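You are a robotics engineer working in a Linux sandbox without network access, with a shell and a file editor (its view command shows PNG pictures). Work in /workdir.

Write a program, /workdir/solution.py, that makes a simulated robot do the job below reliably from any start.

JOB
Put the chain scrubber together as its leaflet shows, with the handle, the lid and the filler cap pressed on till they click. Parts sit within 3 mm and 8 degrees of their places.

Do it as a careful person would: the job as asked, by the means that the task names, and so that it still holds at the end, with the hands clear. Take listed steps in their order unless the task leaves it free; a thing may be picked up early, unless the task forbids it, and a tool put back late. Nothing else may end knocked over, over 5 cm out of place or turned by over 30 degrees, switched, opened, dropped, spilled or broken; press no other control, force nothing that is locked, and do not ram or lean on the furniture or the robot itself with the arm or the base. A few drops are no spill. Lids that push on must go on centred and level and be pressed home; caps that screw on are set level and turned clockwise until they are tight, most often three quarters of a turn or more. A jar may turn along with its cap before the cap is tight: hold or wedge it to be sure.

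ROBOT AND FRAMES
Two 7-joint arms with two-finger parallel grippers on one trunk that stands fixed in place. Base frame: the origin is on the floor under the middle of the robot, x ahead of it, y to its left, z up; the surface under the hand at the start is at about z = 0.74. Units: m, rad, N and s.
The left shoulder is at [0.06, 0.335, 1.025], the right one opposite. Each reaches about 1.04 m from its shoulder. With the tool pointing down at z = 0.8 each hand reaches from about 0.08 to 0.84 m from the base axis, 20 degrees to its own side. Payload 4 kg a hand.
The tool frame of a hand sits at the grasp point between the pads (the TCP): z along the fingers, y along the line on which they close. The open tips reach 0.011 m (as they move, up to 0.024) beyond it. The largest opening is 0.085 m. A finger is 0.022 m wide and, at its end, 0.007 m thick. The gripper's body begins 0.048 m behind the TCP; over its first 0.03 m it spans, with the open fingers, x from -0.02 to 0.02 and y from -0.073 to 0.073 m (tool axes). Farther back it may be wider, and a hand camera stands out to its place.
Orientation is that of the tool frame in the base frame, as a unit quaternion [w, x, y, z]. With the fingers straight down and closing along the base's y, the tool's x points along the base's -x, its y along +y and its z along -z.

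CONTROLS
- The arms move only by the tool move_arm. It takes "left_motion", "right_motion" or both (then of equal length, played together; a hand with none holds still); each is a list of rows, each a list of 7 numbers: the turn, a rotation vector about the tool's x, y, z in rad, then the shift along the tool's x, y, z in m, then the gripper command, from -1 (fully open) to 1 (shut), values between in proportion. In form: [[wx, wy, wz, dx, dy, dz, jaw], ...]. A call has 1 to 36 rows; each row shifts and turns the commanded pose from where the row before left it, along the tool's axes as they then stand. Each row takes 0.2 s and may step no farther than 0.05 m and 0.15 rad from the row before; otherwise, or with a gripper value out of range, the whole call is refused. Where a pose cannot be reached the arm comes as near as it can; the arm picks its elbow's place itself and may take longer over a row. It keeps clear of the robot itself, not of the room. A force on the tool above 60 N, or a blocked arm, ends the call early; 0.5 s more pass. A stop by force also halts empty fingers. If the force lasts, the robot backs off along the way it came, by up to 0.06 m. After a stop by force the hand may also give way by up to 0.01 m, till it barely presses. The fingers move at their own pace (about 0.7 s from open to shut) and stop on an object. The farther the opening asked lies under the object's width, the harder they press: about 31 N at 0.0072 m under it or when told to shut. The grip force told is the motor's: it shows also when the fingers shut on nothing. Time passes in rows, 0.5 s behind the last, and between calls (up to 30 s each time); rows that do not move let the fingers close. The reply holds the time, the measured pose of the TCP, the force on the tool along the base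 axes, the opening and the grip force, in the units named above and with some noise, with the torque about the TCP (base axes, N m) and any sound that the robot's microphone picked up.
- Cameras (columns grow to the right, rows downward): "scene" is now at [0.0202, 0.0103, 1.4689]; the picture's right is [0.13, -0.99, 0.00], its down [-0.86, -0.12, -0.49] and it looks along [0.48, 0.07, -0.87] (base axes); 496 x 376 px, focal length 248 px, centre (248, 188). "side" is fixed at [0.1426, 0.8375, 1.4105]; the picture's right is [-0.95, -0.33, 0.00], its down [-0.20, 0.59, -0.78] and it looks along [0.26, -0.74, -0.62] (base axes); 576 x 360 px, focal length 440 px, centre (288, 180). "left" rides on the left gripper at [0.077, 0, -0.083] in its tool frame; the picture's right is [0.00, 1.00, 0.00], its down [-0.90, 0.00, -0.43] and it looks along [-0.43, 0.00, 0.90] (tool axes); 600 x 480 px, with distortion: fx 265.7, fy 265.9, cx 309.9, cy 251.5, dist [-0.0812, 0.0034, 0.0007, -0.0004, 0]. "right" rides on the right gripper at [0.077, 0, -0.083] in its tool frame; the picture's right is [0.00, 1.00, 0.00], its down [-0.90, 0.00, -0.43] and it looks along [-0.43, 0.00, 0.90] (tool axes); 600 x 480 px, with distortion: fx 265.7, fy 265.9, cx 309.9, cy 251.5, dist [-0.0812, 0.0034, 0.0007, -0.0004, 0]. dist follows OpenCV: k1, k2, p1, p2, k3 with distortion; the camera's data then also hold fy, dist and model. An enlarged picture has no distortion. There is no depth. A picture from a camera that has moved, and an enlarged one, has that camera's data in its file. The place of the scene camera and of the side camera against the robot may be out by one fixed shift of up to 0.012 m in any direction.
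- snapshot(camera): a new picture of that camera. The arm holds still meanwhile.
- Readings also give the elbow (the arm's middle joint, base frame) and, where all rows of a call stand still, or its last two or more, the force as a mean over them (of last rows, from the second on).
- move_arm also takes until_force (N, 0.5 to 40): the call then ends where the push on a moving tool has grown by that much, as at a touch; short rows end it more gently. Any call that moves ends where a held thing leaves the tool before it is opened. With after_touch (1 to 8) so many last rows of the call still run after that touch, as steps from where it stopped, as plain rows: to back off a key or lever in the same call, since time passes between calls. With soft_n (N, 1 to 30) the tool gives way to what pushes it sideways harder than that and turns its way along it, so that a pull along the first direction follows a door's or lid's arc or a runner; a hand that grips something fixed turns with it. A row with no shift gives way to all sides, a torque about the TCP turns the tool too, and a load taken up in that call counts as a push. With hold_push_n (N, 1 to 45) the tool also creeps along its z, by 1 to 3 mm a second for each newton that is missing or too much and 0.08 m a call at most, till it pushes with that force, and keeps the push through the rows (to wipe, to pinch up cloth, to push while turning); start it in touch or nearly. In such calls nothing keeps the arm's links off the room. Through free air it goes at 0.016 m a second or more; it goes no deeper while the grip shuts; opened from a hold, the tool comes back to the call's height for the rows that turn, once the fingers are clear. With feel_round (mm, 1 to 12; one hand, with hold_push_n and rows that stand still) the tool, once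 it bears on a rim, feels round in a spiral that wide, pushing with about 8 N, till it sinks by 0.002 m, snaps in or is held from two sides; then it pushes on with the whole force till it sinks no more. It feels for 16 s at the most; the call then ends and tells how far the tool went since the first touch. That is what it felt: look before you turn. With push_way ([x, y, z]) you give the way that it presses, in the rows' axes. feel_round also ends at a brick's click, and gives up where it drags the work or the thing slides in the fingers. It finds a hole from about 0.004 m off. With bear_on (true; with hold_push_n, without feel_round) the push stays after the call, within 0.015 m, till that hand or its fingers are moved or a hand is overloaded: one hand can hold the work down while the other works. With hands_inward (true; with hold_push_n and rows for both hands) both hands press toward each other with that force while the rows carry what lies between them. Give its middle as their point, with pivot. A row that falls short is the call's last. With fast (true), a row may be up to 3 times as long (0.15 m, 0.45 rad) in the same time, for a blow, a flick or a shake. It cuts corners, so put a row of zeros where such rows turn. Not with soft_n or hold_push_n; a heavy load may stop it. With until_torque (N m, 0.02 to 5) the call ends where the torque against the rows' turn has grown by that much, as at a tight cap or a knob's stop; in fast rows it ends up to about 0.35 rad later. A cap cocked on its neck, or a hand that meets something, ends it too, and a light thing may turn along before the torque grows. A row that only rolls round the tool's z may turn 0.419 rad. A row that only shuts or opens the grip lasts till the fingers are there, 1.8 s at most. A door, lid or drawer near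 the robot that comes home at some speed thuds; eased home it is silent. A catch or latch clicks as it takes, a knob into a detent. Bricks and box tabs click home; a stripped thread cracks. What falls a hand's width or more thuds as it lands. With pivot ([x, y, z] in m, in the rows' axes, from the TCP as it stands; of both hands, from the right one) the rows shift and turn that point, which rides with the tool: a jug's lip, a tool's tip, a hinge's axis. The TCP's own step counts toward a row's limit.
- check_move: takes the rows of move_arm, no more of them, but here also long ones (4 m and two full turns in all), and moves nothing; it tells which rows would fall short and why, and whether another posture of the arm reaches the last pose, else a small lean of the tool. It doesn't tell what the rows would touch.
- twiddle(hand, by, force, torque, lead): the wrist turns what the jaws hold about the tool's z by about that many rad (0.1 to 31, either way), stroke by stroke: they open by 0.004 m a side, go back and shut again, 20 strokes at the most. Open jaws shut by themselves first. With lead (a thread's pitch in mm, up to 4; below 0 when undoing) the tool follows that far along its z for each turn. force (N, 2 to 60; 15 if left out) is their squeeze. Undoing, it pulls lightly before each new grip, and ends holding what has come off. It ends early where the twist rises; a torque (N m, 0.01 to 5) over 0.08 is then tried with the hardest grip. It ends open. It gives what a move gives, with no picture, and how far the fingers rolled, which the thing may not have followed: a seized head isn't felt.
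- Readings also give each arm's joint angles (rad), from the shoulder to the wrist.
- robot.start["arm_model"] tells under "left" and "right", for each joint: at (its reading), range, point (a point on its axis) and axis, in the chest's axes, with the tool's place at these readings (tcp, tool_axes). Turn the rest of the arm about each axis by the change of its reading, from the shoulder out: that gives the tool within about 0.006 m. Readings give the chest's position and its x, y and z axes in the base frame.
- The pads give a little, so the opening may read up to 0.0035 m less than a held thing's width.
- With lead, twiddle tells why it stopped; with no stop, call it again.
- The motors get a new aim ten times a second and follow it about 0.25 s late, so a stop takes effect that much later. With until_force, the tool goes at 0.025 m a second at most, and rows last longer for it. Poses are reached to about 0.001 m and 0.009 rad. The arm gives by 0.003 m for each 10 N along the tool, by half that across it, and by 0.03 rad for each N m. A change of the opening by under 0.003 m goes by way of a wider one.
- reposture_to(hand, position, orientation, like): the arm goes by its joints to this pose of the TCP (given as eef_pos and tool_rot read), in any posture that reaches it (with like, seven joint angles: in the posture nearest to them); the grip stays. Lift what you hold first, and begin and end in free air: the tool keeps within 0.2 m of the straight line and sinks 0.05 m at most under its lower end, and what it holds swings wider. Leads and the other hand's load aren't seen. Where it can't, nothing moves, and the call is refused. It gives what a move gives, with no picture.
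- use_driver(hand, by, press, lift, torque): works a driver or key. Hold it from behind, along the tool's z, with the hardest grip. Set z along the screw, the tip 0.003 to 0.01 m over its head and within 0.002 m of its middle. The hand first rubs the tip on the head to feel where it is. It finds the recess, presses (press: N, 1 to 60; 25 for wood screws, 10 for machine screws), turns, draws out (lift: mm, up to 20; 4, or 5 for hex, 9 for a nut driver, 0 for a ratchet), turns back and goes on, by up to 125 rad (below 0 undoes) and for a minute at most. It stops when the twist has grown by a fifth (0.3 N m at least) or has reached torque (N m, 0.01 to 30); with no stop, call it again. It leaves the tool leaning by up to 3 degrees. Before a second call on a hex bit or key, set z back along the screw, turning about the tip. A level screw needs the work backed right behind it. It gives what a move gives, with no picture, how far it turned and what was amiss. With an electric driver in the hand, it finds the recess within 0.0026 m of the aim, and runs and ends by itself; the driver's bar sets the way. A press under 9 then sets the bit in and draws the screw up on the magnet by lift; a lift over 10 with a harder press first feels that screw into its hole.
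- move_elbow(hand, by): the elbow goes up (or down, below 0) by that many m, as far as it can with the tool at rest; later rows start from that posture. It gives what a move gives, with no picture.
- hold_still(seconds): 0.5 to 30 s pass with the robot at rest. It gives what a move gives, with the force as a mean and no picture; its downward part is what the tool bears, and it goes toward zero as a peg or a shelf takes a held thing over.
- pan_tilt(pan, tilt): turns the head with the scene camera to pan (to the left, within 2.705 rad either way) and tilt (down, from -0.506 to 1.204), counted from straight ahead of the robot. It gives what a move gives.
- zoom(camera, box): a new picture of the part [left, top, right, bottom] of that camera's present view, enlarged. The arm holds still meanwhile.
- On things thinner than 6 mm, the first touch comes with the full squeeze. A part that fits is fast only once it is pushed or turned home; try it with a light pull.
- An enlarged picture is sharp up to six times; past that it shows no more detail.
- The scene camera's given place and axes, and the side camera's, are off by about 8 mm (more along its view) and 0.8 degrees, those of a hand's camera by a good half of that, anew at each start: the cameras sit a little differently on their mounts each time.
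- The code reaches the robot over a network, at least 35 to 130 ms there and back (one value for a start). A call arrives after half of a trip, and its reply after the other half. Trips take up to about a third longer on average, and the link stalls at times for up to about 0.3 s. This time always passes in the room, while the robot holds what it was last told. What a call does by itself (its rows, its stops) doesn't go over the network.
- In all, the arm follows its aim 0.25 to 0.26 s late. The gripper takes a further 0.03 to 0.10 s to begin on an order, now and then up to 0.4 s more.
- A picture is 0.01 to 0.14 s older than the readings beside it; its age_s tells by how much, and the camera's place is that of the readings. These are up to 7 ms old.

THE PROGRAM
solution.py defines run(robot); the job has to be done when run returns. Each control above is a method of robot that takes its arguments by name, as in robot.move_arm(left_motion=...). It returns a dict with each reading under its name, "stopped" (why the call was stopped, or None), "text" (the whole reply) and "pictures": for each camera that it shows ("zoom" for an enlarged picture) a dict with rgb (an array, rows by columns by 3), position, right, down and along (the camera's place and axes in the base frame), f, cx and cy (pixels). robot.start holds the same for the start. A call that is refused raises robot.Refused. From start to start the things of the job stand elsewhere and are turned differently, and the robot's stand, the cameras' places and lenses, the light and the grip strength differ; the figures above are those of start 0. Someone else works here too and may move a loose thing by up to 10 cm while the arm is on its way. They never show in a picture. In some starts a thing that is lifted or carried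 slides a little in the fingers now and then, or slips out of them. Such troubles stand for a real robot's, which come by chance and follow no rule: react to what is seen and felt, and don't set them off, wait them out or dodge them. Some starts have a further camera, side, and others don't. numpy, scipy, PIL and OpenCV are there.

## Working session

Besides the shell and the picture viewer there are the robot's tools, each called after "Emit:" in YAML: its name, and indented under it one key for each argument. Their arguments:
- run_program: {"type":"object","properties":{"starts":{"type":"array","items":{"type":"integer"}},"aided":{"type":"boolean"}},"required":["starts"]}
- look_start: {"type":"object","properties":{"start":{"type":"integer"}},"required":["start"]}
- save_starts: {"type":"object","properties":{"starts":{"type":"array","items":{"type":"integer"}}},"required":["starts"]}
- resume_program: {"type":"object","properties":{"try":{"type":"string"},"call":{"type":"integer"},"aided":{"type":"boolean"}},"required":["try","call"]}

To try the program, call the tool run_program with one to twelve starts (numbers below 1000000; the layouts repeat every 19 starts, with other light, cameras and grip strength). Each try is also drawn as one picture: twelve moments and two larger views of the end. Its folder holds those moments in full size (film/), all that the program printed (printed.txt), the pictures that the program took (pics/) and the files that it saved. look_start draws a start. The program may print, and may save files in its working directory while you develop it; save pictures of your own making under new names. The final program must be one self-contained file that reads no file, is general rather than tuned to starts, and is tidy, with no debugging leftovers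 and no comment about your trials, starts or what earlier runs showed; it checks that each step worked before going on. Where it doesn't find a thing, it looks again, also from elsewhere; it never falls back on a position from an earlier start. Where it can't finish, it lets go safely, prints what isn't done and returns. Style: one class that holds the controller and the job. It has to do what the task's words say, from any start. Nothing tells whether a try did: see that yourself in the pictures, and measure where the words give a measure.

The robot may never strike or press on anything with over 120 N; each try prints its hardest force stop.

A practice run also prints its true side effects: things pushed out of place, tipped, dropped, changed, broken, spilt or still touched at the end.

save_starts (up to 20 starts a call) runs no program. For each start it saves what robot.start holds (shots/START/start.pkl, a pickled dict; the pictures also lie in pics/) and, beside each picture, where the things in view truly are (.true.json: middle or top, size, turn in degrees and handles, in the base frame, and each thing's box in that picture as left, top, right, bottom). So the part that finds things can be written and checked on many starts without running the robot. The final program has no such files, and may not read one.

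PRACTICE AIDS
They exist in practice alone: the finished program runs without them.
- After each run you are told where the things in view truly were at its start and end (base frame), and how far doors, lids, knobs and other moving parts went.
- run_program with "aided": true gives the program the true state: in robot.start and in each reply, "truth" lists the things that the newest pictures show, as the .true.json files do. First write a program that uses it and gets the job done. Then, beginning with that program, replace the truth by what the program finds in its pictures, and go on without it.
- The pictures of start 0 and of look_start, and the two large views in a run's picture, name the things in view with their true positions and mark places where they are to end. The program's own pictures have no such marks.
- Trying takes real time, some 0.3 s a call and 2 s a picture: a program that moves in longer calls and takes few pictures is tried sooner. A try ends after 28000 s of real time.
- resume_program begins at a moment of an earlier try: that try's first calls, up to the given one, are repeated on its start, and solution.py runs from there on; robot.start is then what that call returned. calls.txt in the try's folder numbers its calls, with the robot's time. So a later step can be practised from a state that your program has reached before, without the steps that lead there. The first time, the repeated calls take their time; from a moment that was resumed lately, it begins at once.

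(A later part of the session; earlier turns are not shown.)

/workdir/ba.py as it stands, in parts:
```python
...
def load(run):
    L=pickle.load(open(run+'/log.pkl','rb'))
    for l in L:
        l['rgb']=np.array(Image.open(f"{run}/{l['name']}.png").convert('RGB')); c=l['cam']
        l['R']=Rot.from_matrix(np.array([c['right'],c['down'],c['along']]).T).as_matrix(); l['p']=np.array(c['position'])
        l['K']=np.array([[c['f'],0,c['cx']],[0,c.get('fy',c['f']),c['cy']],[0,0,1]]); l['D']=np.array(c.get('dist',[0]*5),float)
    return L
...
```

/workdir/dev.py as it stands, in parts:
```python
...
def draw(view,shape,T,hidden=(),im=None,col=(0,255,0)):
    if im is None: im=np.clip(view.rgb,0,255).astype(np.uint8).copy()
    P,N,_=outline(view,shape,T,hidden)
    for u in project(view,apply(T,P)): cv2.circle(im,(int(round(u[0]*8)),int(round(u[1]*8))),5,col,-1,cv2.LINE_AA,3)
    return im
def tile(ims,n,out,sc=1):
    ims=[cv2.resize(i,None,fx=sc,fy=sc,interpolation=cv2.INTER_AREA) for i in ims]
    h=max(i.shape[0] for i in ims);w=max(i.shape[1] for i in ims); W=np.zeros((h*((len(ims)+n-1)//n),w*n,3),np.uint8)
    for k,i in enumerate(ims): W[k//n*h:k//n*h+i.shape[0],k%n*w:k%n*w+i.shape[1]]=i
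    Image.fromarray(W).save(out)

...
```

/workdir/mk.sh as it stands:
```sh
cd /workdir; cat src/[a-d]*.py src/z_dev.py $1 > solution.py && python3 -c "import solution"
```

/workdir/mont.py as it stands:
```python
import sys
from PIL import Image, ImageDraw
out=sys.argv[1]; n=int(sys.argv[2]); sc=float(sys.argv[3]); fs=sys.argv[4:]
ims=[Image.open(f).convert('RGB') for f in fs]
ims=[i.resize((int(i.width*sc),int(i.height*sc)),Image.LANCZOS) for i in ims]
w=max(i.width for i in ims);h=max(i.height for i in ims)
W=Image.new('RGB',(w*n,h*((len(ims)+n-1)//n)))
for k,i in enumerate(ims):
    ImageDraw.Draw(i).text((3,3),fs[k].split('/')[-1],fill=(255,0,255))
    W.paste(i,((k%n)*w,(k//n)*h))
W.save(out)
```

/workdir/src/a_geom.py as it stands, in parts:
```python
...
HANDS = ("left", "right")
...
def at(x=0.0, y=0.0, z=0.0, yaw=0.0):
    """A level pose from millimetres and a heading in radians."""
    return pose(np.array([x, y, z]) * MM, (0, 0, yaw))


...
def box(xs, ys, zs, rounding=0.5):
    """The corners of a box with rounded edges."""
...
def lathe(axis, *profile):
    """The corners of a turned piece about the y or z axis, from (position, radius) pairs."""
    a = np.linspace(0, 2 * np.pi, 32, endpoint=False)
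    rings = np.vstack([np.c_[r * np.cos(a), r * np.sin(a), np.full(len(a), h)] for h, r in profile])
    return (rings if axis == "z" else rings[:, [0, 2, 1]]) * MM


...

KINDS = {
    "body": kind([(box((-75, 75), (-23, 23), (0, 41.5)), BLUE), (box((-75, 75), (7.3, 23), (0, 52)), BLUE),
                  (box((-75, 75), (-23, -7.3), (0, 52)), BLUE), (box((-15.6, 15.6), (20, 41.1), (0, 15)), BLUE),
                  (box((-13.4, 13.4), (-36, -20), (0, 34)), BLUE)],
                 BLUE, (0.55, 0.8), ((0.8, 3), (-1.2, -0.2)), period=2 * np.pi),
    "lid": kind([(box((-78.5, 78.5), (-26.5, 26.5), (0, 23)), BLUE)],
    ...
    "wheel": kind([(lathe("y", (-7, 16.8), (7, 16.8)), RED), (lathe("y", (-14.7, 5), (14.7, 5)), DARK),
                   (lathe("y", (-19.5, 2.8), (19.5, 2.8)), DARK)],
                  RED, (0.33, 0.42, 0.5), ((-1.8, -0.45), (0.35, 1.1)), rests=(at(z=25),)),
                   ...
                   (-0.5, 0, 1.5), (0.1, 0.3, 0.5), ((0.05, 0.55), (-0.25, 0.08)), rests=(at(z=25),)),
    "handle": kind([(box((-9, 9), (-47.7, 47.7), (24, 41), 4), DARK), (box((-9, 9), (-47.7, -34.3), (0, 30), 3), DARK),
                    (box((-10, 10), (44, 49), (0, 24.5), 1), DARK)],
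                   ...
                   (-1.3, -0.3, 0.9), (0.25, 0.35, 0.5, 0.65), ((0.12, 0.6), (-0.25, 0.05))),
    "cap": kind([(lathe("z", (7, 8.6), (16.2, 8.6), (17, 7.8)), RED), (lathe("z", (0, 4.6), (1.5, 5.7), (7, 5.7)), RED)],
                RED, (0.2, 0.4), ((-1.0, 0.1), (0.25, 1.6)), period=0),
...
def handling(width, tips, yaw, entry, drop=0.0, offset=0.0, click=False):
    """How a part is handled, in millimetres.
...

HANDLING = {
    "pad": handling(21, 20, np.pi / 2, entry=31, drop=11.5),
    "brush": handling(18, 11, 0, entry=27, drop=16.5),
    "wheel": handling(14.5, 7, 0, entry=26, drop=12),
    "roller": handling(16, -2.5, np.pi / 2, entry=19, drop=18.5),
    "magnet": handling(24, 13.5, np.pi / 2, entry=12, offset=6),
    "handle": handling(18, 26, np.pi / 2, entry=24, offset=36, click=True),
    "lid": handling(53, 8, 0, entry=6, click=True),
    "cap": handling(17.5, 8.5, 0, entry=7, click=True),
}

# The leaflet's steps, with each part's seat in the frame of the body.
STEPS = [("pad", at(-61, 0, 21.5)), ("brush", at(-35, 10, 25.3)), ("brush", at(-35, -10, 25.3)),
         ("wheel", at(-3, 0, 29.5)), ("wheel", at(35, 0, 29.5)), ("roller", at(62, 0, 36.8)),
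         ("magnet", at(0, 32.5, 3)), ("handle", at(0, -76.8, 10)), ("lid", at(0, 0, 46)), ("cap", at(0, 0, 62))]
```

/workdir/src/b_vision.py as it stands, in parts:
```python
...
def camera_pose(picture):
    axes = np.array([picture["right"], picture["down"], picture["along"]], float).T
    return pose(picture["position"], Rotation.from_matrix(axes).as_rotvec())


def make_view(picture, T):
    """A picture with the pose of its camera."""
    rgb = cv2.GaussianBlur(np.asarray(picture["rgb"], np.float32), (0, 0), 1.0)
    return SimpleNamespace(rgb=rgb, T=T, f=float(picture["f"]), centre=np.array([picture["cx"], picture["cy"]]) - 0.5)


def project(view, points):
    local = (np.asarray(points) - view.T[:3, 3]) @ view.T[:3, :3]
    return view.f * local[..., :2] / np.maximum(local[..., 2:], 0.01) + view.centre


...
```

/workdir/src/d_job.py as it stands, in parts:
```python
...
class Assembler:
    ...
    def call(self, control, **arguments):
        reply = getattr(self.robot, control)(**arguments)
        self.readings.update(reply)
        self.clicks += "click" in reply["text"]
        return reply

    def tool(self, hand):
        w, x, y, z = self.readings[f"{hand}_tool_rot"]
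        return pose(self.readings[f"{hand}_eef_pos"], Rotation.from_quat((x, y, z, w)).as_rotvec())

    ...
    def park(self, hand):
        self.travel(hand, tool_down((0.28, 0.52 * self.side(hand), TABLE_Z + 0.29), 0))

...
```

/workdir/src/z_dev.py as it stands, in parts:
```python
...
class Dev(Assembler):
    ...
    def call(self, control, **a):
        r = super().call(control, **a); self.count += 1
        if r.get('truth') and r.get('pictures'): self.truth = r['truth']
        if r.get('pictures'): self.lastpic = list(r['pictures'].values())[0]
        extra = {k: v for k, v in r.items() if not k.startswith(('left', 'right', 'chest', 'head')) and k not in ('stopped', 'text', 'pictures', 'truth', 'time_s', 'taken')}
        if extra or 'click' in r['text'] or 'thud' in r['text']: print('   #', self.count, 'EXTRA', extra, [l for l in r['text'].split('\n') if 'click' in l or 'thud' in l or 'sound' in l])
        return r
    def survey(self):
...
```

```bash
cd /workdir && grep -v "times; it has" runs/010_start1/printed.txt | sed -e "s/, 'stopped in row.*//" | grep -v "EXTRA {'stopped" | cut -c1-170 | head -150
```

```text
plan pad 0.7 left
10 calib body q0.92 step [-1.4  1.3  7.7 -1.2  3.6 -0.3] vs truth [ 0.5 -1.8  7.7] -0.2 tilt 0
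13 calib body q0.96 step [ 0.1  0.   0.2  0.5 -1.1  0.1] vs truth [-2.  -1.9  0.2] -0.2 tilt 0
16 calib body q0.99 step [-0.   0.1  0.1  5.3  0.   0.1] vs truth [1.  0.4 0.1] -0.2 tilt 0
19 calib body q0.99 step [-0.   0.1  0.1  3.9  2.6  1. ] vs truth [0.4 0.1 0.1] 1.3 tilt 0
22 calib body q0.98 step [-0.   0.   0.1  2.7  1.1  0.5] vs truth [-0.3  0.4  0.1] 0.3 tilt 0
mount left [-2.36 -4.23  6.39] [ 3.7  5.2 -4. ] 0.18
25 measure pad q1.00 step [-0.2  0.4  0.   0.   0.  11.8] vs truth [-0.4  0.3  0. ] 0.7 tilt 0
31 measure pad q1.00 step [-0.3 -0.1  0.   0.   0.  -0.4] vs truth [-0.6  0.   0. ] 0.7 tilt 0
gripped 0.0209 40.7 [0.0, 0.0, 0.2]
45 held pad q1.00 step [ 0.1  0.2 -0.   0.   0.   0. ] vs truth [-0.2 -0.  -0. ] 0.4 tilt 0
48 held pad q0.65 step [ 0.2 -1.3 -0.   0.   0.   0. ] vs truth [ 0.4 -1.2  3.1] 0.1 tilt 0
49 measure body q0.99 step [ 0.1  0.1  0.   0.   0.  -1.1] vs truth [0.2 0.7 0. ] 0.0 tilt 0
50   aligned d [-0.   0.5 34.6] rot [-0.  0. -1.] F [0.1, 0.6, 0.3] gap 0.0209 q7 0.236 (0.51) t 76.6
51   lowered None d [ 0.6 -0.7 10.6] rot [-3. -0. -1.] F [-0.8, -0.9, 0.8] gap 0.0209 q7 0.218 (0.51) t 78.7
52   released d [ 0.9 -1.  10.6] rot [-3. -0. -1.] F [0.1, 0.1, 0.1] gap 0.0269 q7 0.22 (0.51) t 79.7
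55 measure body q0.98 step [-0.1  0.2  0.   0.   0.  -0.5] vs truth [0.1 0.9 0. ] -0.0 tilt 0
56 seated pad q0.00 step [0. 0. 0. 0. 0. 0.] vs truth [-0.1  0.9 -0.5] -1.0 tilt 0
plan brush 0.05 left
59 measure brush q0.75 step [-0.4 -0.9  0.   0.   0.   0. ] vs truth [ 0.6 -0.7  0. ] -60.0 tilt 0
64 measure brush q0.72 step [-0.  0.  0.  0.  0.  0.] vs truth [ 0.5 -0.8  0. ] -60.0 tilt 0
gripped 0.0175 28.1 [0.4, -0.3, -0.5]
75 held brush q0.79 step [-0.1 -0.4 -0.   0.   0.   0. ] vs truth [ 0.7 -0.5  0.3] -59.9 tilt 0
78 held brush q0.79 step [0.2 0.3 0.  0.  0.  0. ] vs truth [-0.5 -0.2 -0. ] -60.1 tilt 0
79 measure body q0.98 step [-0.1 -0.3  0.   0.   0.   0.7] vs truth [0.1 0.6 0. ] 0.0 tilt 0
83   aligned d [ 0.2 -0.4 31.1] rot [-4.  2.  2.] F [-0.1, 0.5, 0.3] gap 0.0175 q7 0.756 (1.09) t 113.8
84   lowered None d [ 0.5  0.5 16.4] rot [ 2. -3.  2.] F [0.6, -0.9, -0.2] gap 0.0175 q7 0.737 (1.09) t 115.3
85   released d [ 0.4  0.5 16.5] rot [ 2. -3.  2.] F [0.2, -0.9, -0.8] gap 0.0239 q7 0.737 (1.09) t 116.3
88 measure body q0.99 step [  0.4   0.7   0.    0.    0.  -10.1] vs truth [-0.6  0.4  0. ] 0.5 tilt 0
89 seated brush q0.00 step [0. 0. 0. 0. 0. 0.] vs truth [-0.2 -0.1 -0.7] -60.5 tilt 0
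plan brush 0.06 left
92 measure brush q0.78 step [ 0.8 -0.5  0.   0.   0.   0. ] vs truth [1.  0.1 0. ] 0.0 tilt 0
95 measure brush q0.76 step [-0. -0.  0.  0.  0.  0.] vs truth [1.  0.1 0. ] 0.0 tilt 0
gripped 0.0187 30.6 [-0.3, -0.1, -0.1]
109 held brush q0.83 step [ 0.1 -0.3 -0.   0.   0.   0. ] vs truth [ 0.7 -0.8 -0.2] -0.0 tilt 0
112 held brush q0.82 step [-0.  0. -0.  0.  0.  0.] vs truth [ 0.8 -1.  -0.2] 0.5 tilt 0
113 measure body q0.99 step [ 0.3 -0.1  0.   0.   0.  -0.5] vs truth [-0.3  0.4  0. ] 0.4 tilt 0
118   aligned d [-0.5 -0.6 30.7] rot [ 2. -1. -1.] F [0.6, 0.3, -0.5] gap 0.0187 q7 -0.141 (0.03) t 152.3
119   lowered None d [ 1.5  0.6 16.1] rot [ 2. -1. -1.] F [-0.3, 0.7, 1.1] gap 0.0187 q7 -0.143 (0.04) t 153.9
120   released d [ 1.3  0.3 16.1] rot [-3.  4.  6.] F [0.4, 0.3, 0.5] gap 0.0254 q7 -0.136 (0.04) t 154.8
123 measure body q0.98 step [ 1.1  0.6  0.   0.   0.  -3.3] vs truth [-0.2  0.1  0. ] 0.2 tilt 0
124 seated brush q0.00 step [0. 0. 0. 0. 0. 0.] vs truth [ 0.3  0.8 -0.7] -2.8 tilt 0
plan wheel 0.23 left
127 measure wheel q0.73 step [-0.   0.1  0.   0.   0.  16.4] vs truth [-0.1 -0.1  0. ] 0.9 tilt 90
133 measure wheel q0.67 step [-0.   0.3  0.   0.   0.  -7.7] vs truth [-0.4 -0.1  0. ] 0.5 tilt 90
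gripped 0.0139 29.9 [0.9, -0.6, 0.1]
143 held wheel q0.75 step [ 0.2  0.1 -0.   0.   0.   0. ] vs truth [-0.5  0.2 -0.4] -0.4 tilt 90
146 held wheel q0.39 step [1.7 0.  0.  0.  0.  0. ] vs truth [1.6 0.1 3.3] 0.1 tilt 90
147 measure body q0.99 step [ 0.2 -0.3  0.   0.   0.   0. ] vs truth [-0.  -0.2  0. ] 0.2 tilt 0
150   aligned d [-0.5 -0.1 29.7] rot [ 4. -6. -5.] F [0.0, 0.2, -0.5] gap 0.0139 q7 1.688 (2.19) t 188.2
151   lowered None d [-0.5  0.7 11.6] rot [-4.  2.  3.] F [0.3, 0.2, 0.0] gap 0.0139 q7 1.688 (2.20) t 190.2
152   released d [-0.5  0.8 11.2] rot [-4.  4.  3.] F [-0.4, 0.6, 0.1] gap 0.0194 q7 1.688 (2.20) t 195.7
155 measure body q0.07 step [-1.  -1.1  0.   0.   0.   3.6] vs truth [  1.9 -22.4   0. ] -2.5 tilt 0
156 seated wheel q0.00 step [0. 0. 0. 0. 0. 0.] vs truth [  3.3 -21.1  -1.5] -3.8 tilt 90
plan wheel 0.29 left
160 measure wheel q0.74 step [ 0.1  0.3  0.   0.   0.  21.1] vs truth [0.7 0.1 0. ] 0.2 tilt 90
166 measure wheel q0.71 step [ 0.1  0.2  0.   0.   0.  -3.3] vs truth [0.5 0.2 0. ] 0.0 tilt 90
gripped 0.014 26.8 [-0.1, 0.1, -0.3]
177 held wheel q0.72 step [-0.5 -0.  -0.   0.   0.   0. ] vs truth [-0.6 -0.7 -0.1] -0.7 tilt 90
180 held wheel q0.30 step [-0.7 -0.2  0.   0.   0.   0. ] vs truth [-0.6 -0.   4.6] -0.6 tilt 90
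181 measure body q0.16 step [-0.2 -1.   0.   0.   0.  55.2] vs truth [  2.8 -22.2   0. ] 0.4 tilt 0
186   aligned d [ 3.  -0.1 36.9] rot [-0.  8. -3.] F [1.3, -1.0, 48.5] gap 0.014 q7 -0.866 (-0.89) t 237.3
187   lowered stopped in row 2 (left hand): the force on d [ 3.8  0.2 37.2] rot [-1. 10. -3.] F [-1.7, 1.7, 2.4] gap 0.014 q7 -0.866 (-0.88) t 238.4
188   released d [ 3.6 -0.  37.1] rot [ 1. 10. -3.] F [-0.2, 0.7, 2.4] gap 0.0199 q7 -0.867 (-0.88) t 239.6
191 measure body q0.13 step [-0.4  0.5  0.   0.   0.  51.4] vs truth [  3.4 -22.8   0. ] 0.2 tilt 0
192 seated wheel q0.00 step [0. 0. 0. 0. 0. 0.] vs truth [ 41.1 -18.9  -1.5] -3.8 tilt 90
plan roller 4.15 right
196 calib body q0.99 step [-0.7 -0.7  2.2  6.5  0.7  0. ] vs truth [2.  0.7 2.2] 0.3 tilt 0
199 calib body q0.88 step [ 0.2  0.   0.3  3.4 -3.2 -1.1] vs truth [2.4 1.6 0.3] 0.4 tilt 0
202 calib body q0.93 step [ 0.2  0.2  0.2  4.  -4.8 -0.3] vs truth [0.4 0.1 0.2] 0.3 tilt 0
205 calib body q0.97 step [ 0.  -0.1 -0.1 -1.4 -1.9  0.6] vs truth [ 0.1 -0.4 -0.1] 0.3 tilt 0
208 calib body q1.00 step [-0.1  0.2  0.2  4.7  3.5  0.1] vs truth [-0.4  0.6  0.2] 0.6 tilt 0
mount right [ 2.04 -0.06  2.29] [ 3.5 -0.4  2.7] 0.24
211 measure roller q0.87 step [-0.4  0.1  0.   0.   0.  11.2] vs truth [-0.1 -0.4  0. ] -0.4 tilt 90
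214 measure roller q0.83 step [-0.1 -0.1  0.   0.   0.   1.3] vs truth [-0.  -0.5  0. ] -0.3 tilt 90
gripped 0.0156 33.2 [0.4, 0.2, -0.3]
222 held roller q0.52 step [-0.2 -0.5  0.   0.   0.   0. ] vs truth [-0.3 -0.   0.4] -0.2 tilt 90
225 held roller q0.34 step [ 0.   0.1 -0.   0.   0.   0. ] vs truth [-0.5 -0.1  0.1] 0.1 tilt 90
226 measure body q0.95 step [-0.4 -0.1  0.   0.   0.   0.4] vs truth [-0.2 -0.1  0. ] 0.2 tilt 0
231   aligned d [ 0.  -0.3 23.4] rot [1. 2. 2.] F [0.1, 0.1, -0.7] gap 0.0156 q7 0.492 (1.05) t 300.9
232   lowered None d [-0.3 -0.3 17.9] rot [3. 0. 2.] F [1.0, 0.2, -0.3] gap 0.0156 q7 0.487 (1.05) t 301.9
233   released d [-0.3 -0.4 17.9] rot [3. 0. 2.] F [0.1, 0.4, 0.8] gap 0.0219 q7 0.487 (1.05) t 302.8
236 measure body q0.98 step [ 0.1  0.2  0.   0.   0.  -0.5] vs truth [-0.1  0.1  0. ] 0.2 tilt 0
237 seated roller q0.00 step [0. 0. 0. 0. 0. 0.] vs truth [ 0.5  0.5 -1.2] -0.8 tilt 90
plan magnet 0.61 right
240 measure magnet q0.99 step [ 0.  -0.1  0.   0.   0.   2.2] vs truth [0.1 0.  0. ] 0.1 tilt 0
246 measure magnet q1.00 step [-0.  -0.1  0.   0.   0.  -0.4] vs truth [0.1 0.  0. ] 0.1 tilt 0
gripped 0.0238 42.0 [0.1, 0.6, 0.2]
256 held magnet q1.00 step [ 0.  -0.3 -0.1  0.   0.   0. ] vs truth [ 0.6 -0.2  0.4] 0.2 tilt 0
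259 held magnet q0.93 step [ 0.  -0.1 -0.   0.   0.   0. ] vs truth [ 0.2 -0.1 -0.6] 0.4 tilt 1
260 measure body q1.00 step [ 0.  -0.2  0.   0.   0.   0.4] vs truth [-0.1 -0.   0. ] 0.2 tilt 0
265   aligned d [ 0.3 -0.1 15.9] rot [-3. -0. -4.] F [0.0, -0.6, 0.2] gap 0.0238 q7 0.295 (0.92) t 338.6
266   lowered stopped in row 3 (right hand): the force o d [ 0.4 -0.1 12.4] rot [-0. -0. -3.] F [0.4, 0.1, 0.2] gap 0.0238 q7 0.293 (0.92) t 339.8
267   released d [ 0.4 -0.1 12.4] rot [-0. -0. -3.] F [1.0, -0.3, -0.3] gap 0.0295 q7 0.293 (0.92) t 340.7
270 measure body q0.99 step [ 0.   0.   0.   0.   0.  -2.2] vs truth [-0.1 -0.   0. ] 0.1 tilt 0
271 seated magnet q0.00 step [0. 0. 0. 0. 0. 0.] vs truth [-0.8  0.6 -1. ] -0.9 tilt 0
plan handle 0.49 right
274 measure handle q0.46 step [  1.    0.4   0.    0.    0.  -30.4] vs truth [1.1 0.9 0.5] 0.3 tilt 0
277 measure handle q0.41 step [-0.4 -0.2  0.   0.   0.   0.8] vs truth [1.  1.4 0.5] 0.3 tilt 0
gripped 0.0198 38.4 [0.1, 0.2, 0.6]
290 held handle q0.25 step [-0.1 -0.6 -0.   0.   0.   0. ] vs truth [ 0.2 -0.1  0.6] 0.2 tilt 0
293 held handle q0.41 step [ 0.4 -0.6  0.   0.   0.   0. ] vs truth [0.7 0.7 0.3] 0.0 tilt 1
294 measure body q0.98 step [ 0.4  0.1  0.   0.   0.  -0.3] vs truth [0.3 0.2 0. ] 0.0 tilt 0
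298   aligned d [-0.3 -0.4 28.1] rot [-0.  6.  2.] F [-0.7, 0.5, 0.4] gap 0.0198 q7 0.433 (1.06) t 377.3
   # 299 EXTRA {'heard': 'snap'
299   lowered stopped in row 11 (right hand): the force  d [ 0.  -0.4  2.1] rot [-4. -5. -1.] F [0.1, 0.7, 0.8] gap 0.0198 q7 0.38 (1.06) t 380.3
300   pushed stopped in row 7 (right hand): the force on d [-0.1 -0.6  2.1] rot [-4. -5. -1.] F [0.1, -0.4, 0.4] gap 0.0198 q7 0.382 (1.06) t 382.4
301   released d [ 0.  -0.2  2.1] rot [ 6. -5. -1.] F [0.0, -0.2, 0.0] gap 0.0254 q7 0.393 (1.06) t 383.4
304 measure body q0.99 step [ 0.1 -1.2  0.   0.   0.   1.9] vs truth [0.6 0.1 0. ] 0.1 tilt 0
305 seated handle q0.00 step [0. 0. 0. 0. 0. 0.] vs truth [ 0.1  0.4 -2.5] 0.1 tilt 0
plan lid 2.67 right
308 measure lid q0.90 step [ 0.2 -0.   0.   0.   0.  -2. ] vs truth [-0.8 -0.1  0.5] -0.1 tilt 0
314 measure lid q0.69 step [ 0.1 -0.   0.   0.   0.   4.3] vs truth [-0.7 -0.2  0.5] 0.1 tilt 0
gripped 0.0525 41.0 [0.3, 0.1, -0.2]
323 held lid q0.97 step [-0.   0.1 -0.2  0.   0.   0. ] vs truth [-0.5  0.4 -0.2] 0.2 tilt 0
326 held lid q0.78 step [ 0.   0.  -0.1  0.   0.   0. ] vs truth [-0.3  0.1 -0.8] -0.0 tilt 0
327 measure body q0.99 step [-0.1  0.3  0.   0.   0.   1.9] vs truth [0.4 0.3 0. ] 0.3 tilt 0
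330   aligned d [ 0.3 -0.1 10. ] rot [-2. -0. -3.] F [-0.2, -0.6, 0.4] gap 0.0525 q7 -0.906 (-0.58) t 417.5
331   lowered stopped in row 5 (right hand): the force o d [-0.3 -0.7  0.8] rot [ 0.  0. -1.] F [-0.1, -0.2, 0.8] gap 0.0525 q7 -0.913 (-0.58) t 419.2
   # 332 EXTRA {'heard': 'snap'} []
332   pushed None d [-0.2 -0.1 -0.4] rot [-0. -0. -3.] F [-2.7, -4.4, 20.0] gap 0.0525 q7 -0.913 (-0.58) t 420.9
333   released d [-0.3 -0.3 -0.3] rot [ 0.  0. -1.] F [0.7, 0.0, 0.3] gap 0.0588 q7 -0.913 (-0.58) t 422.3
336 measure body q0.00 step [0. 0. 0. 0. 0. 0.] vs truth [0.4 0.3 0. ] 0.3 tilt 0
337 seated lid q0.00 step [0. 0. 0. 0. 0. 0.] vs truth [-0.2  0.8 -0.5] 0.3 tilt 0
plan cap 0.56 left
341 measure cap q0.57 step [-0.2  0.   0.   0.   0.   0. ] vs truth [-0.2 -0.1  0.5] -60.0 tilt 0
346 measure cap q0.54 step [ 0.1 -0.2  0.   0.   0.   0. ] vs truth [ 0.1 -0.2  0.5] -60.0 tilt 0
gripped 0.0179 27.2 [0.1, -1.1, 0.4]
353 held cap q0.43 step [-0.1 -0.7  0.   0.   0.   0. ] vs truth [ 0.1 -0.   0.4] -60.2 tilt 0
356 held cap q0.50 step [0.1 0.  0.  0.  0.  0. ] vs truth [ 0.3 -1.   0.3] -60.4 tilt 0
357 measure body q0.00 step [0. 0. 0. 0. 0. 0.] vs truth [0.4 0.3 0. ] 0.3 tilt 0
360   aligned d [ 0.3  0.3 11.1] rot [0. 2. 2.] F [0.2, 0.7, 0.1] gap 0.0179 q7 -0.389 (-0.44) t 460.4
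   # 361 EXTRA {'heard': 'snap'
361   lowered stopped in row 5 (left hand): the force on d [0.1 0.3 1.3] rot [-1. -4.  4.] F [0.3, 0.6, -0.2] gap 0.0179 q7 -0.386 (-0.44) t 462.1
362   pushed None d [0.1 0.3 1.2] rot [-1. -4.  4.] F [-4.3, 4.9, 20.9] gap 0.0179 q7 -0.387 (-0.44) t 463.8
363   released d [0.1 0.4 1.2] rot [ 1. -4.  4.] F [0.4, -0.1, 0.0] gap 0.0234 q7 -0.387 (-0.44) t 465.2
366 measure body q0.00 step [0. 0. 0. 0. 0. 0.] vs truth [ 0.4 -0.7  0. ] 0.3 tilt 0
367 seated cap q0.00 step [0. 0. 0. 0. 0. 0.] vs truth [-0.2 -1.2 -1.5] -59.7 tilt 0
```

View /workdir/runs/010_start1/film.png

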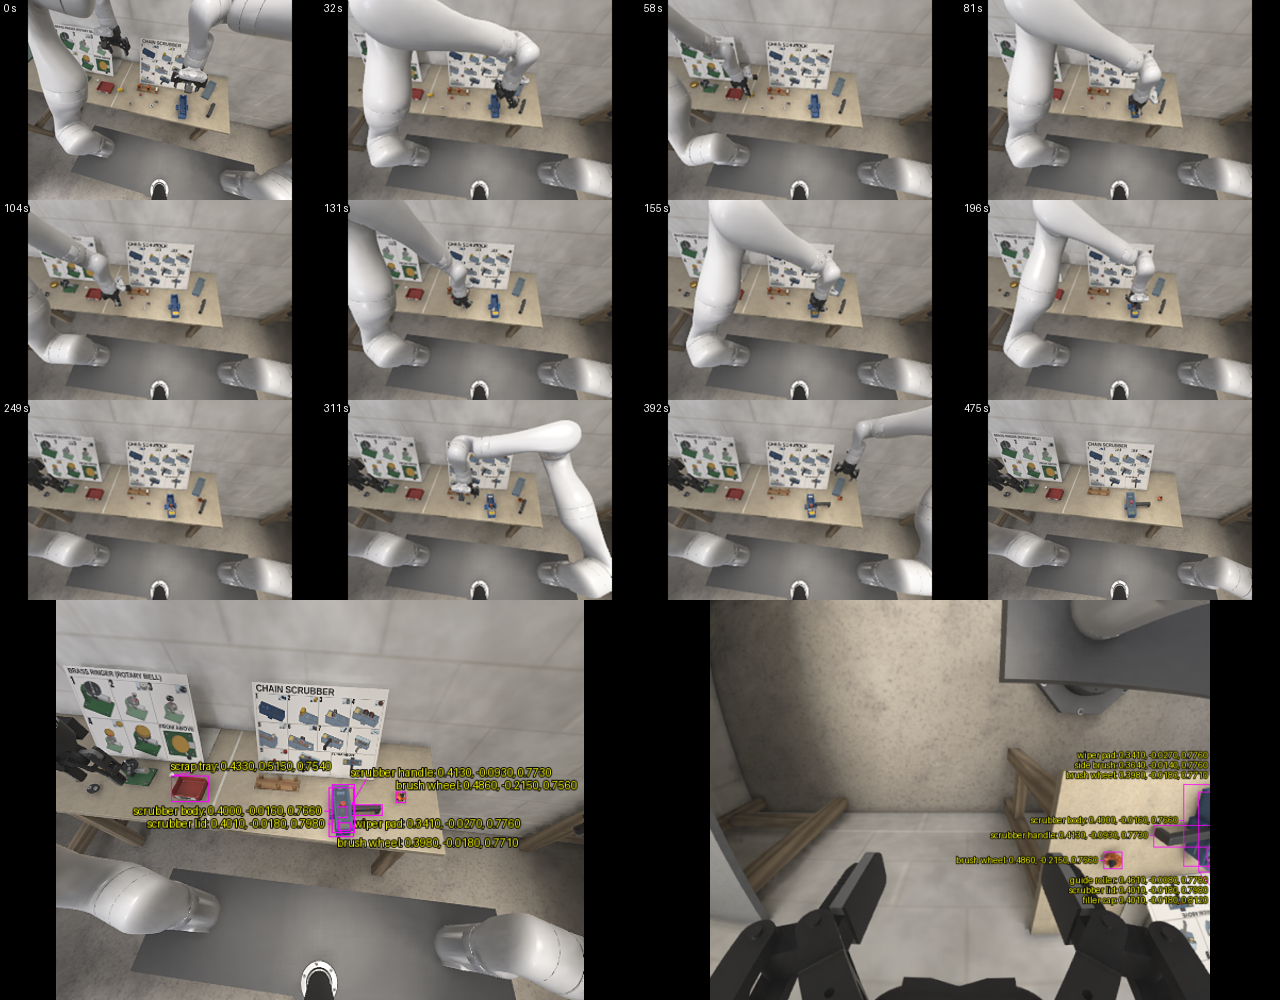

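```bash
cd /workdir && sed -n 146,157p runs/010_start1/calls.txt; ls runs/010_start1/film; cd runs/010_start1; python3 ../../mont.py ../../v/a.png 5 0.55 048_* 056_* 078_* 089_* 124_* 143_* 146_* 147_* 155_* 225_* 237_* 259_* 271_* 277_* 293_* 305_* 326_* 327_* 356_* 357_*
```

```text
146 184.5 s zoom
147 184.8 s zoom
148 186.3 s move_arm
149 187.3 s move_arm
150 188.2 s move_arm
151 190.2 s move_arm
152 195.7 s move_arm
153 196.8 s move_arm
154 198.4 s move_arm
155 198.4 s zoom
156 198.7 s zoom
157 206.7 s move_arm
00_0s.png
01_32s.png
02_58s.png
03_81s.png
04_104s.png
05_131s.png
06_155s.png
07_196s.png
08_249s.png
09_311s.png
10_392s.png
11_475s.png
```

View /workdir/v/a.png

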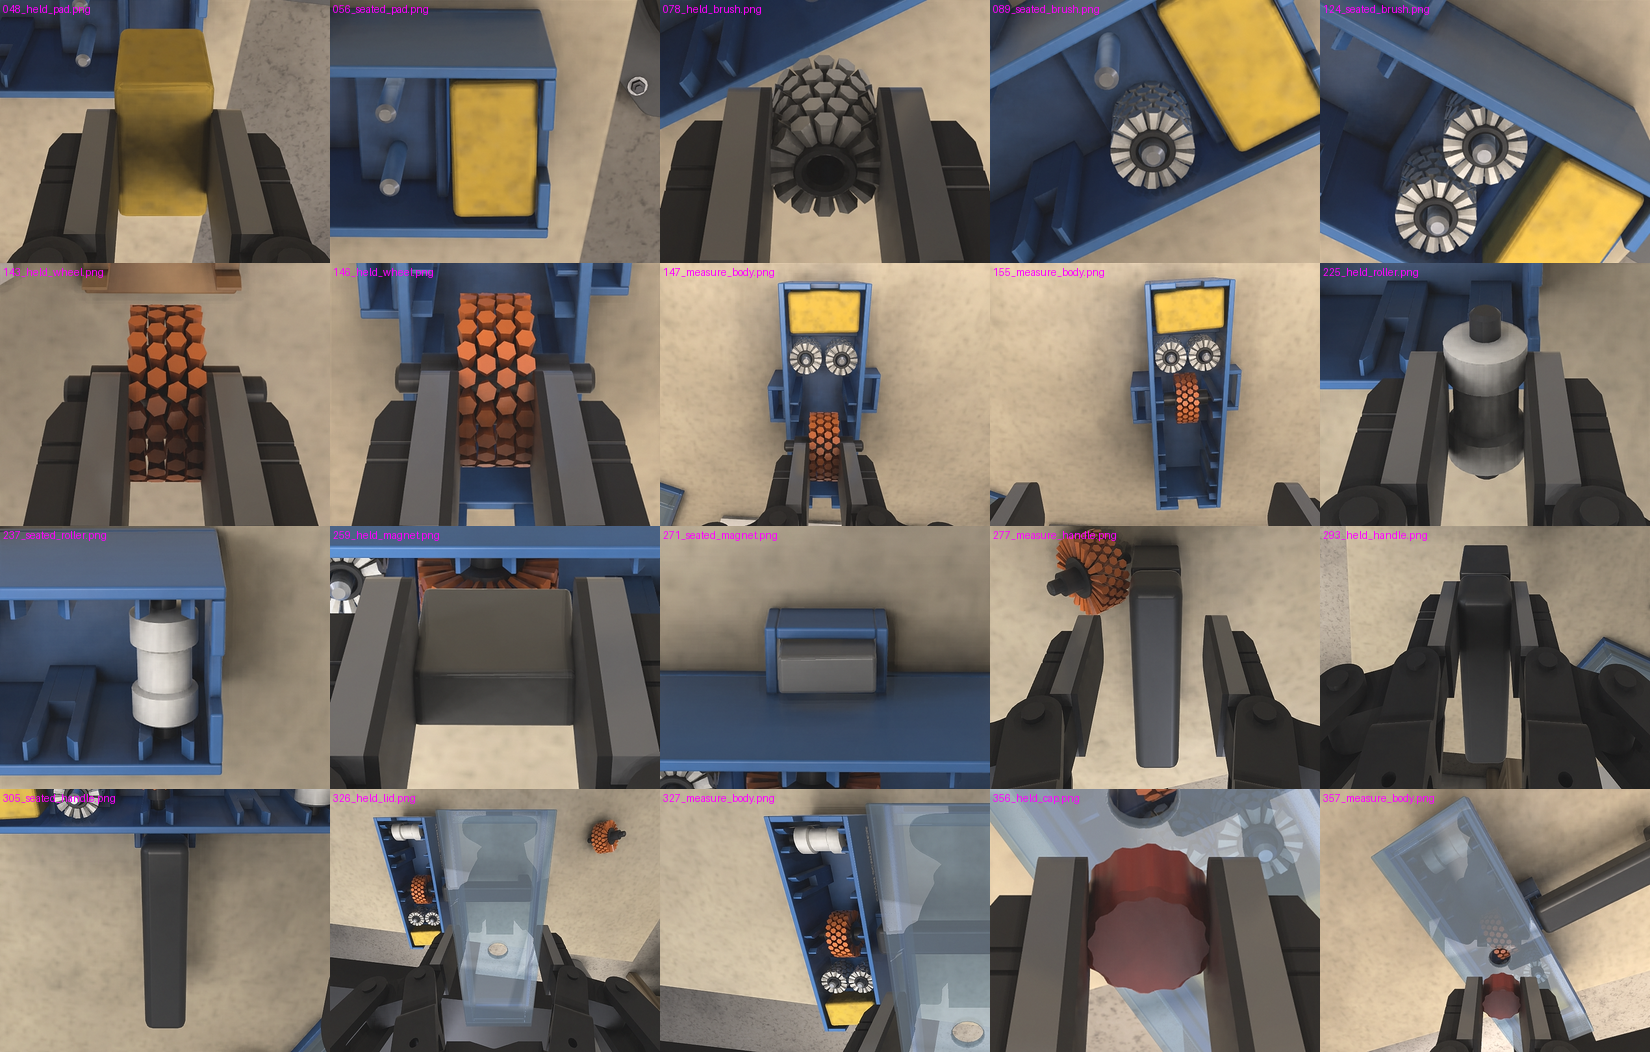

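```bash
cd /workdir && sed -i "s/if not k.startswith(('left', 'right', 'chest', 'head'))/if not k.startswith(('left', 'right', 'chest', 'head', 'stopped')) and 'times;' not in k/" src/z_dev.py && cat > x1.py <<'E'
def run(robot):
    def show(tag):
        r=robot.snapshot(camera='left'); print(tag,[(t['name'],t['centre'],t['tilt']) for t in r['truth'] if t['name'] in('scrubber body','brush wheel')][:2])
    show('before')
    r=robot.move_arm(left_motion=[[0]*6+[1-2*0.0199/0.085]]); print(r['text'][:200]); show('released')
    for k in range(3):
        r=robot.move_arm(left_motion=[[0]*5+[-0.0083,1-2*0.0199/0.085]]); print(r['time_s'],r['left_ft_force'],r['left_finger_gap'],r['left_gripper_force']); show('up')
E
sh mk.sh x1.py
```

```text
(no output)
```

Emit:
resume_program:
  try: "010_start1"
  call: 151
  aided: true

```text
start 1: the program ran to its end; ended at 194 s after 9 calls; force stops 0; side effects: sc body is still touched; picture: runs/011_start1/film.png
truly, at the start (base frame, m): scrubber body middle [0.402, -0.041, 0.766], turned 7.0 degrees; brush wheel middle [0.493, 0.279, 0.765], turned -89.0 degrees; brush wheel middle [0.495, 0.211, 0.765], turned -89.0 degrees; guide roller middle [0.496, 0.153, 0.765], turned -89.0 degrees; side brush middle [0.35, 0.298, 0.75], turned 120.0 degrees; side brush middle [0.369, 0.155, 0.75], turned -141.0 degrees; wiper pad middle [0.438, 0.404, 0.754], turned -147.0 degrees; swarf magnet middle [0.408, 0.132, 0.751], turned -92.0 degrees; scrubber handle middle [0.423, -0.224, 0.76], turned -108.0 degrees; scrubber lid middle [0.59, -0.211, 0.751], turned 160.0 degrees; filler cap middle [0.436, 0.255, 0.748], turned 99.0 degrees; brush stand middle [0.494, 0.219, 0.754], turned -89.0 degrees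; scrap tray middle [0.433, 0.515, 0.754], turned -90.0 degrees; leaflet middle [0.642, 0.088, 0.873], turned -88.0 degrees; new gear middle [0.483, 0.605, 0.746], turned -90.0 degrees; leaflet middle [0.644, 0.72, 0.873], turned -90.0 degrees
truly, at the end (base frame, m): scrubber body middle [0.403, -0.039, 0.791], turned 6.0 degrees; brush wheel middle [0.4, -0.042, 0.796], turned -174.0 degrees; brush wheel middle [0.494, 0.211, 0.765], turned -88.0 degrees; guide roller middle [0.496, 0.153, 0.765], turned -88.0 degrees; side brush middle [0.368, -0.035, 0.801], turned 67.0 degrees; side brush middle [0.369, -0.055, 0.801], turned -170.0 degrees; wiper pad middle [0.343, -0.048, 0.801], turned -173.0 degrees; swarf magnet middle [0.408, 0.132, 0.751], turned -92.0 degrees; scrubber handle middle [0.423, -0.224, 0.76], turned -108.0 degrees; scrubber lid middle [0.59, -0.211, 0.751], turned 160.0 degrees; filler cap middle [0.436, 0.255, 0.748], turned 99.0 degrees; leaflet middle [0.642, 0.088, 0.873], turned -88.0 degrees; brush stand middle [0.494, 0.219, 0.754], turned -88.0 degrees
before [('scrubber body', [0.403, -0.039, 0.766], 0), ('brush wheel', [0.401, -0.041, 0.777], 89)]
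time_s: 191.2
left_eef_pos: [0.4011, -0.0412, 0.8111]
left_tool_rot: [-0.002, -0.053, 0.999, 0.002]
left_ft_force: [0.5, 0.5, -0.4]
left_mean force: [0.08, -0.06, -0.9]
left_wrist_torque: [0.02, 0.03,
released [('scrubber body', [0.403, -0.038, 0.766], 0), ('brush wheel', [0.4, -0.041, 0.771], 90)]
192.0 [-0.2, -0.3, -1.7] 0.0198 0.0
up [('scrubber body', [0.403, -0.038, 0.774], 0), ('brush wheel', [0.4, -0.041, 0.779], 90)]
192.8 [0.6, -0.3, -2.5] 0.0198 0.1
up [('scrubber body', [0.404, -0.038, 0.783], 0), ('brush wheel', [0.401, -0.041, 0.788], 90)]
193.6 [0.0, -0.1, -1.2] 0.0198 0.0
up [('scrubber body', [0.403, -0.039, 0.791], 0), ('brush wheel', [0.4, -0.042, 0.796], 90)]
```

```bash
cd /workdir
cat >> dev.py <<'E'

def loadrun(run):
    L={}
    for l in pickle.load(open(run+'/log.pkl','rb')):
        l=SimpleNamespace(**l); l.run=run; L[l.name]=l
    return L
def getview(l):
    v=SimpleNamespace(**l.view); v.rgb=cv2.GaussianBlur(np.asarray(Image.open(f"{l.run}/{l.name}.png").convert('RGB'),np.float32),(0,0),1.0); return v
def bright(v,g=0.6): return (255*(np.clip(v.rgb,0,255)/255)**g).astype(np.uint8)
E
cat > t7.py <<'E'
from dev import *
L=loadrun('runs/010_start1'); ims=[]
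for n in ('274_measure_handle','277_measure_handle','293_held_handle','341_measure_cap','356_held_cap','225_held_roller'):
    l=L[n]; v=getview(l); im=draw(v,KINDS[l.kind].shape,l.T,l.hidden,im=bright(v))
    for p in v.fingers: im=draw(v,[p],np.eye(4),im=im,col=(255,0,0))
    ims.append(im)
tile(ims,3,'v/a.png',0.9)
E
python3 t7.py;  python3 mont.py v/b.png 3 0.8 runs/004_start11/{handle1,handle2,handle3,cap1,cap2,mag1}.png
```

```text
(no output)
```

View /workdir/v/a.png

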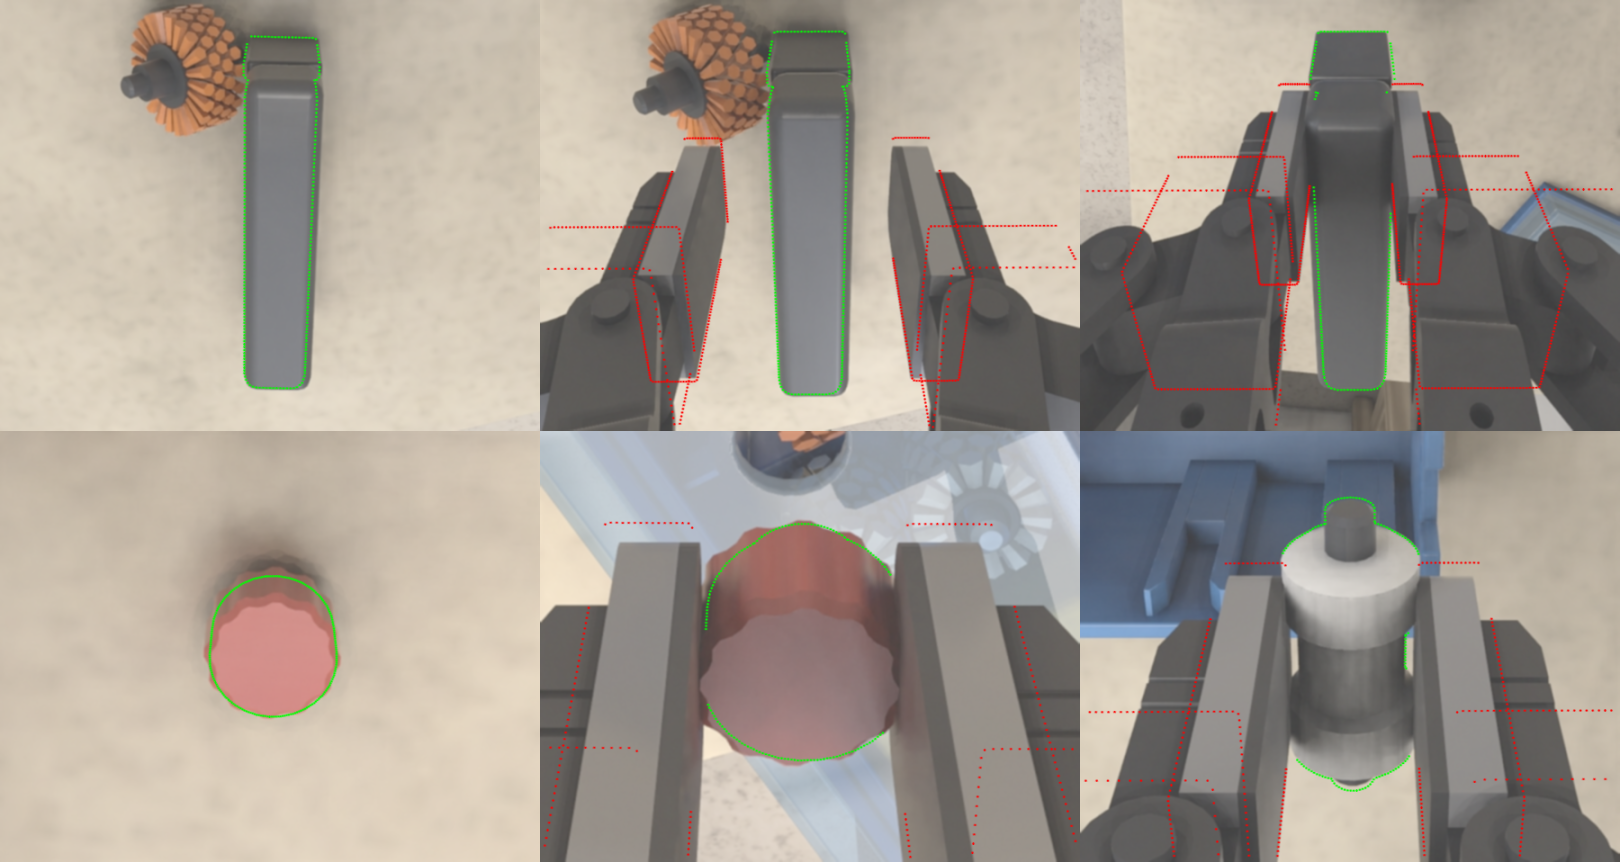

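View /workdir/v/b.png

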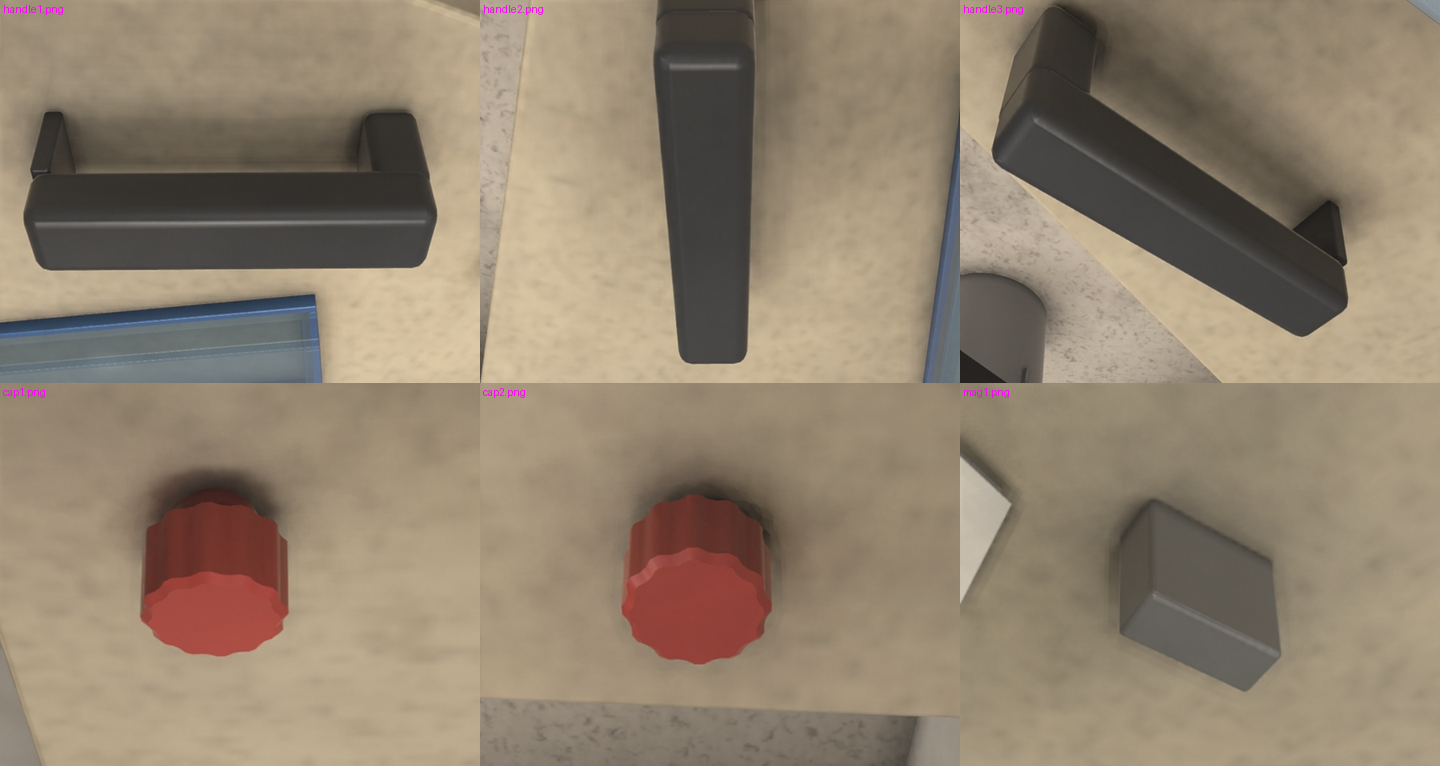

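```bash
cd /workdir && python3 - <<'E'
s=open('src/a_geom.py').read()
s=s.replace('box((-9, 9), (-47.7, 47.7), (24, 41), 4)','box((-10, 10), (-48, 48), (24.5, 40.5), 3.5)').replace('box((-9, 9), (-47.7, -34.3), (0, 30), 3)','box((-10, 10), (-48, -34), (0, 30), 3)')
s=s.replace('(7, 8.6), (16.2, 8.6), (17, 7.8)','(6, 8.7), (16.2, 8.7), (17, 7.9)').replace('(1.5, 5.7), (7, 5.7)','(1.5, 5.7), (6, 5.7)')
s=s.replace('lathe("y", (-19.5, 2.8), (19.5, 2.8))','AXLE').replace('KINDS = {','AXLE = lathe("y", (-19.5, 2.2), (-18.9, 2.8), (18.9, 2.8), (19.5, 2.2))\nKINDS = {')
a=s.index('HANDLING = {')
s=s[:a]+'''HANDLING = {
    "pad": handling(21, 19, np.pi / 2, entry=30, drop=12.5),
    "brush": handling(18, 10, 0, entry=26, drop=17.5),
    "wheel": handling(14, 6.5, 0, entry=24, drop=14),
    "roller": handling(16, -2.5, np.pi / 2, entry=18, drop=18),
    "magnet": handling(24, 13, np.pi / 2, entry=11, offset=6),
    "handle": handling(20, 26, np.pi / 2, entry=22, offset=36, click=True),
    "lid": handling(53, 8, 0, entry=6, click=True),
    "cap": handling(18, 7.5, 0, entry=6, click=True),
}

# The leaflet's steps, with each part's seat in the frame of the body.
STEPS = [("pad", at(-61, 0, 22)), ("brush", at(-35, 10, 26)), ("brush", at(-35, -10, 26)),
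         ("wheel", at(-3, 0, 31)), ("wheel", at(35, 0, 31)), ("roller", at(62, 0, 38)),
         ("magnet", at(0, 32.5, 4)), ("handle", at(0, -76.8, 12)), ("lid", at(0, 0, 46)), ("cap", at(0, 0, 63))]
'''
open('src/a_geom.py','w').write(s)
E
cat > x2.py <<'E'
def run(robot):
    d=Dev(robot); d.survey(); d.body=SimpleNamespace(T=np.eye(4))
    def keep(name):
        p=d.lastpic; v=make_view(p,camera_pose(p)); Image.fromarray(p['rgb']).save(name+'.png')
        d.log.append(dict(name=name,view={k:x for k,x in vars(v).items() if k!='rgb'},truth=d.truth,tools=[d.tool(h) for h in HANDS])); return v
    w=keep('wide')
    for i,(x,y) in enumerate([(x,y) for x in (0.31,0.54) for y in (-0.27,0.06,0.39)]):
        u,v=project(w,np.array([x,y,0.75])); h=0.3*w.f
        d.call('zoom',camera='scene',box=[int(u-h),int(v-0.758*h),int(u+h),int(v+0.758*h)]); keep(f't{i}')
    pickle.dump(d.log,open('log.pkl','wb'))
E
sed -i 's/(0.28, 0.52 \* self.side(hand), TABLE_Z + 0.29)/(0.22, 0.62 * self.side(hand), TABLE_Z + 0.29)/' src/d_job.py; grep -n "def park" -A2 src/d_job.py; python3 mont.py v/a.png 4 0.8 shots/{0,2,4,6,8,9,10,12,14,15,16,18}/pics/000_scene.png
```

```text
131:    def park(self, hand):
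132-        self.travel(hand, tool_down((0.22, 0.62 * self.side(hand), TABLE_Z + 0.29), 0))
133-
```

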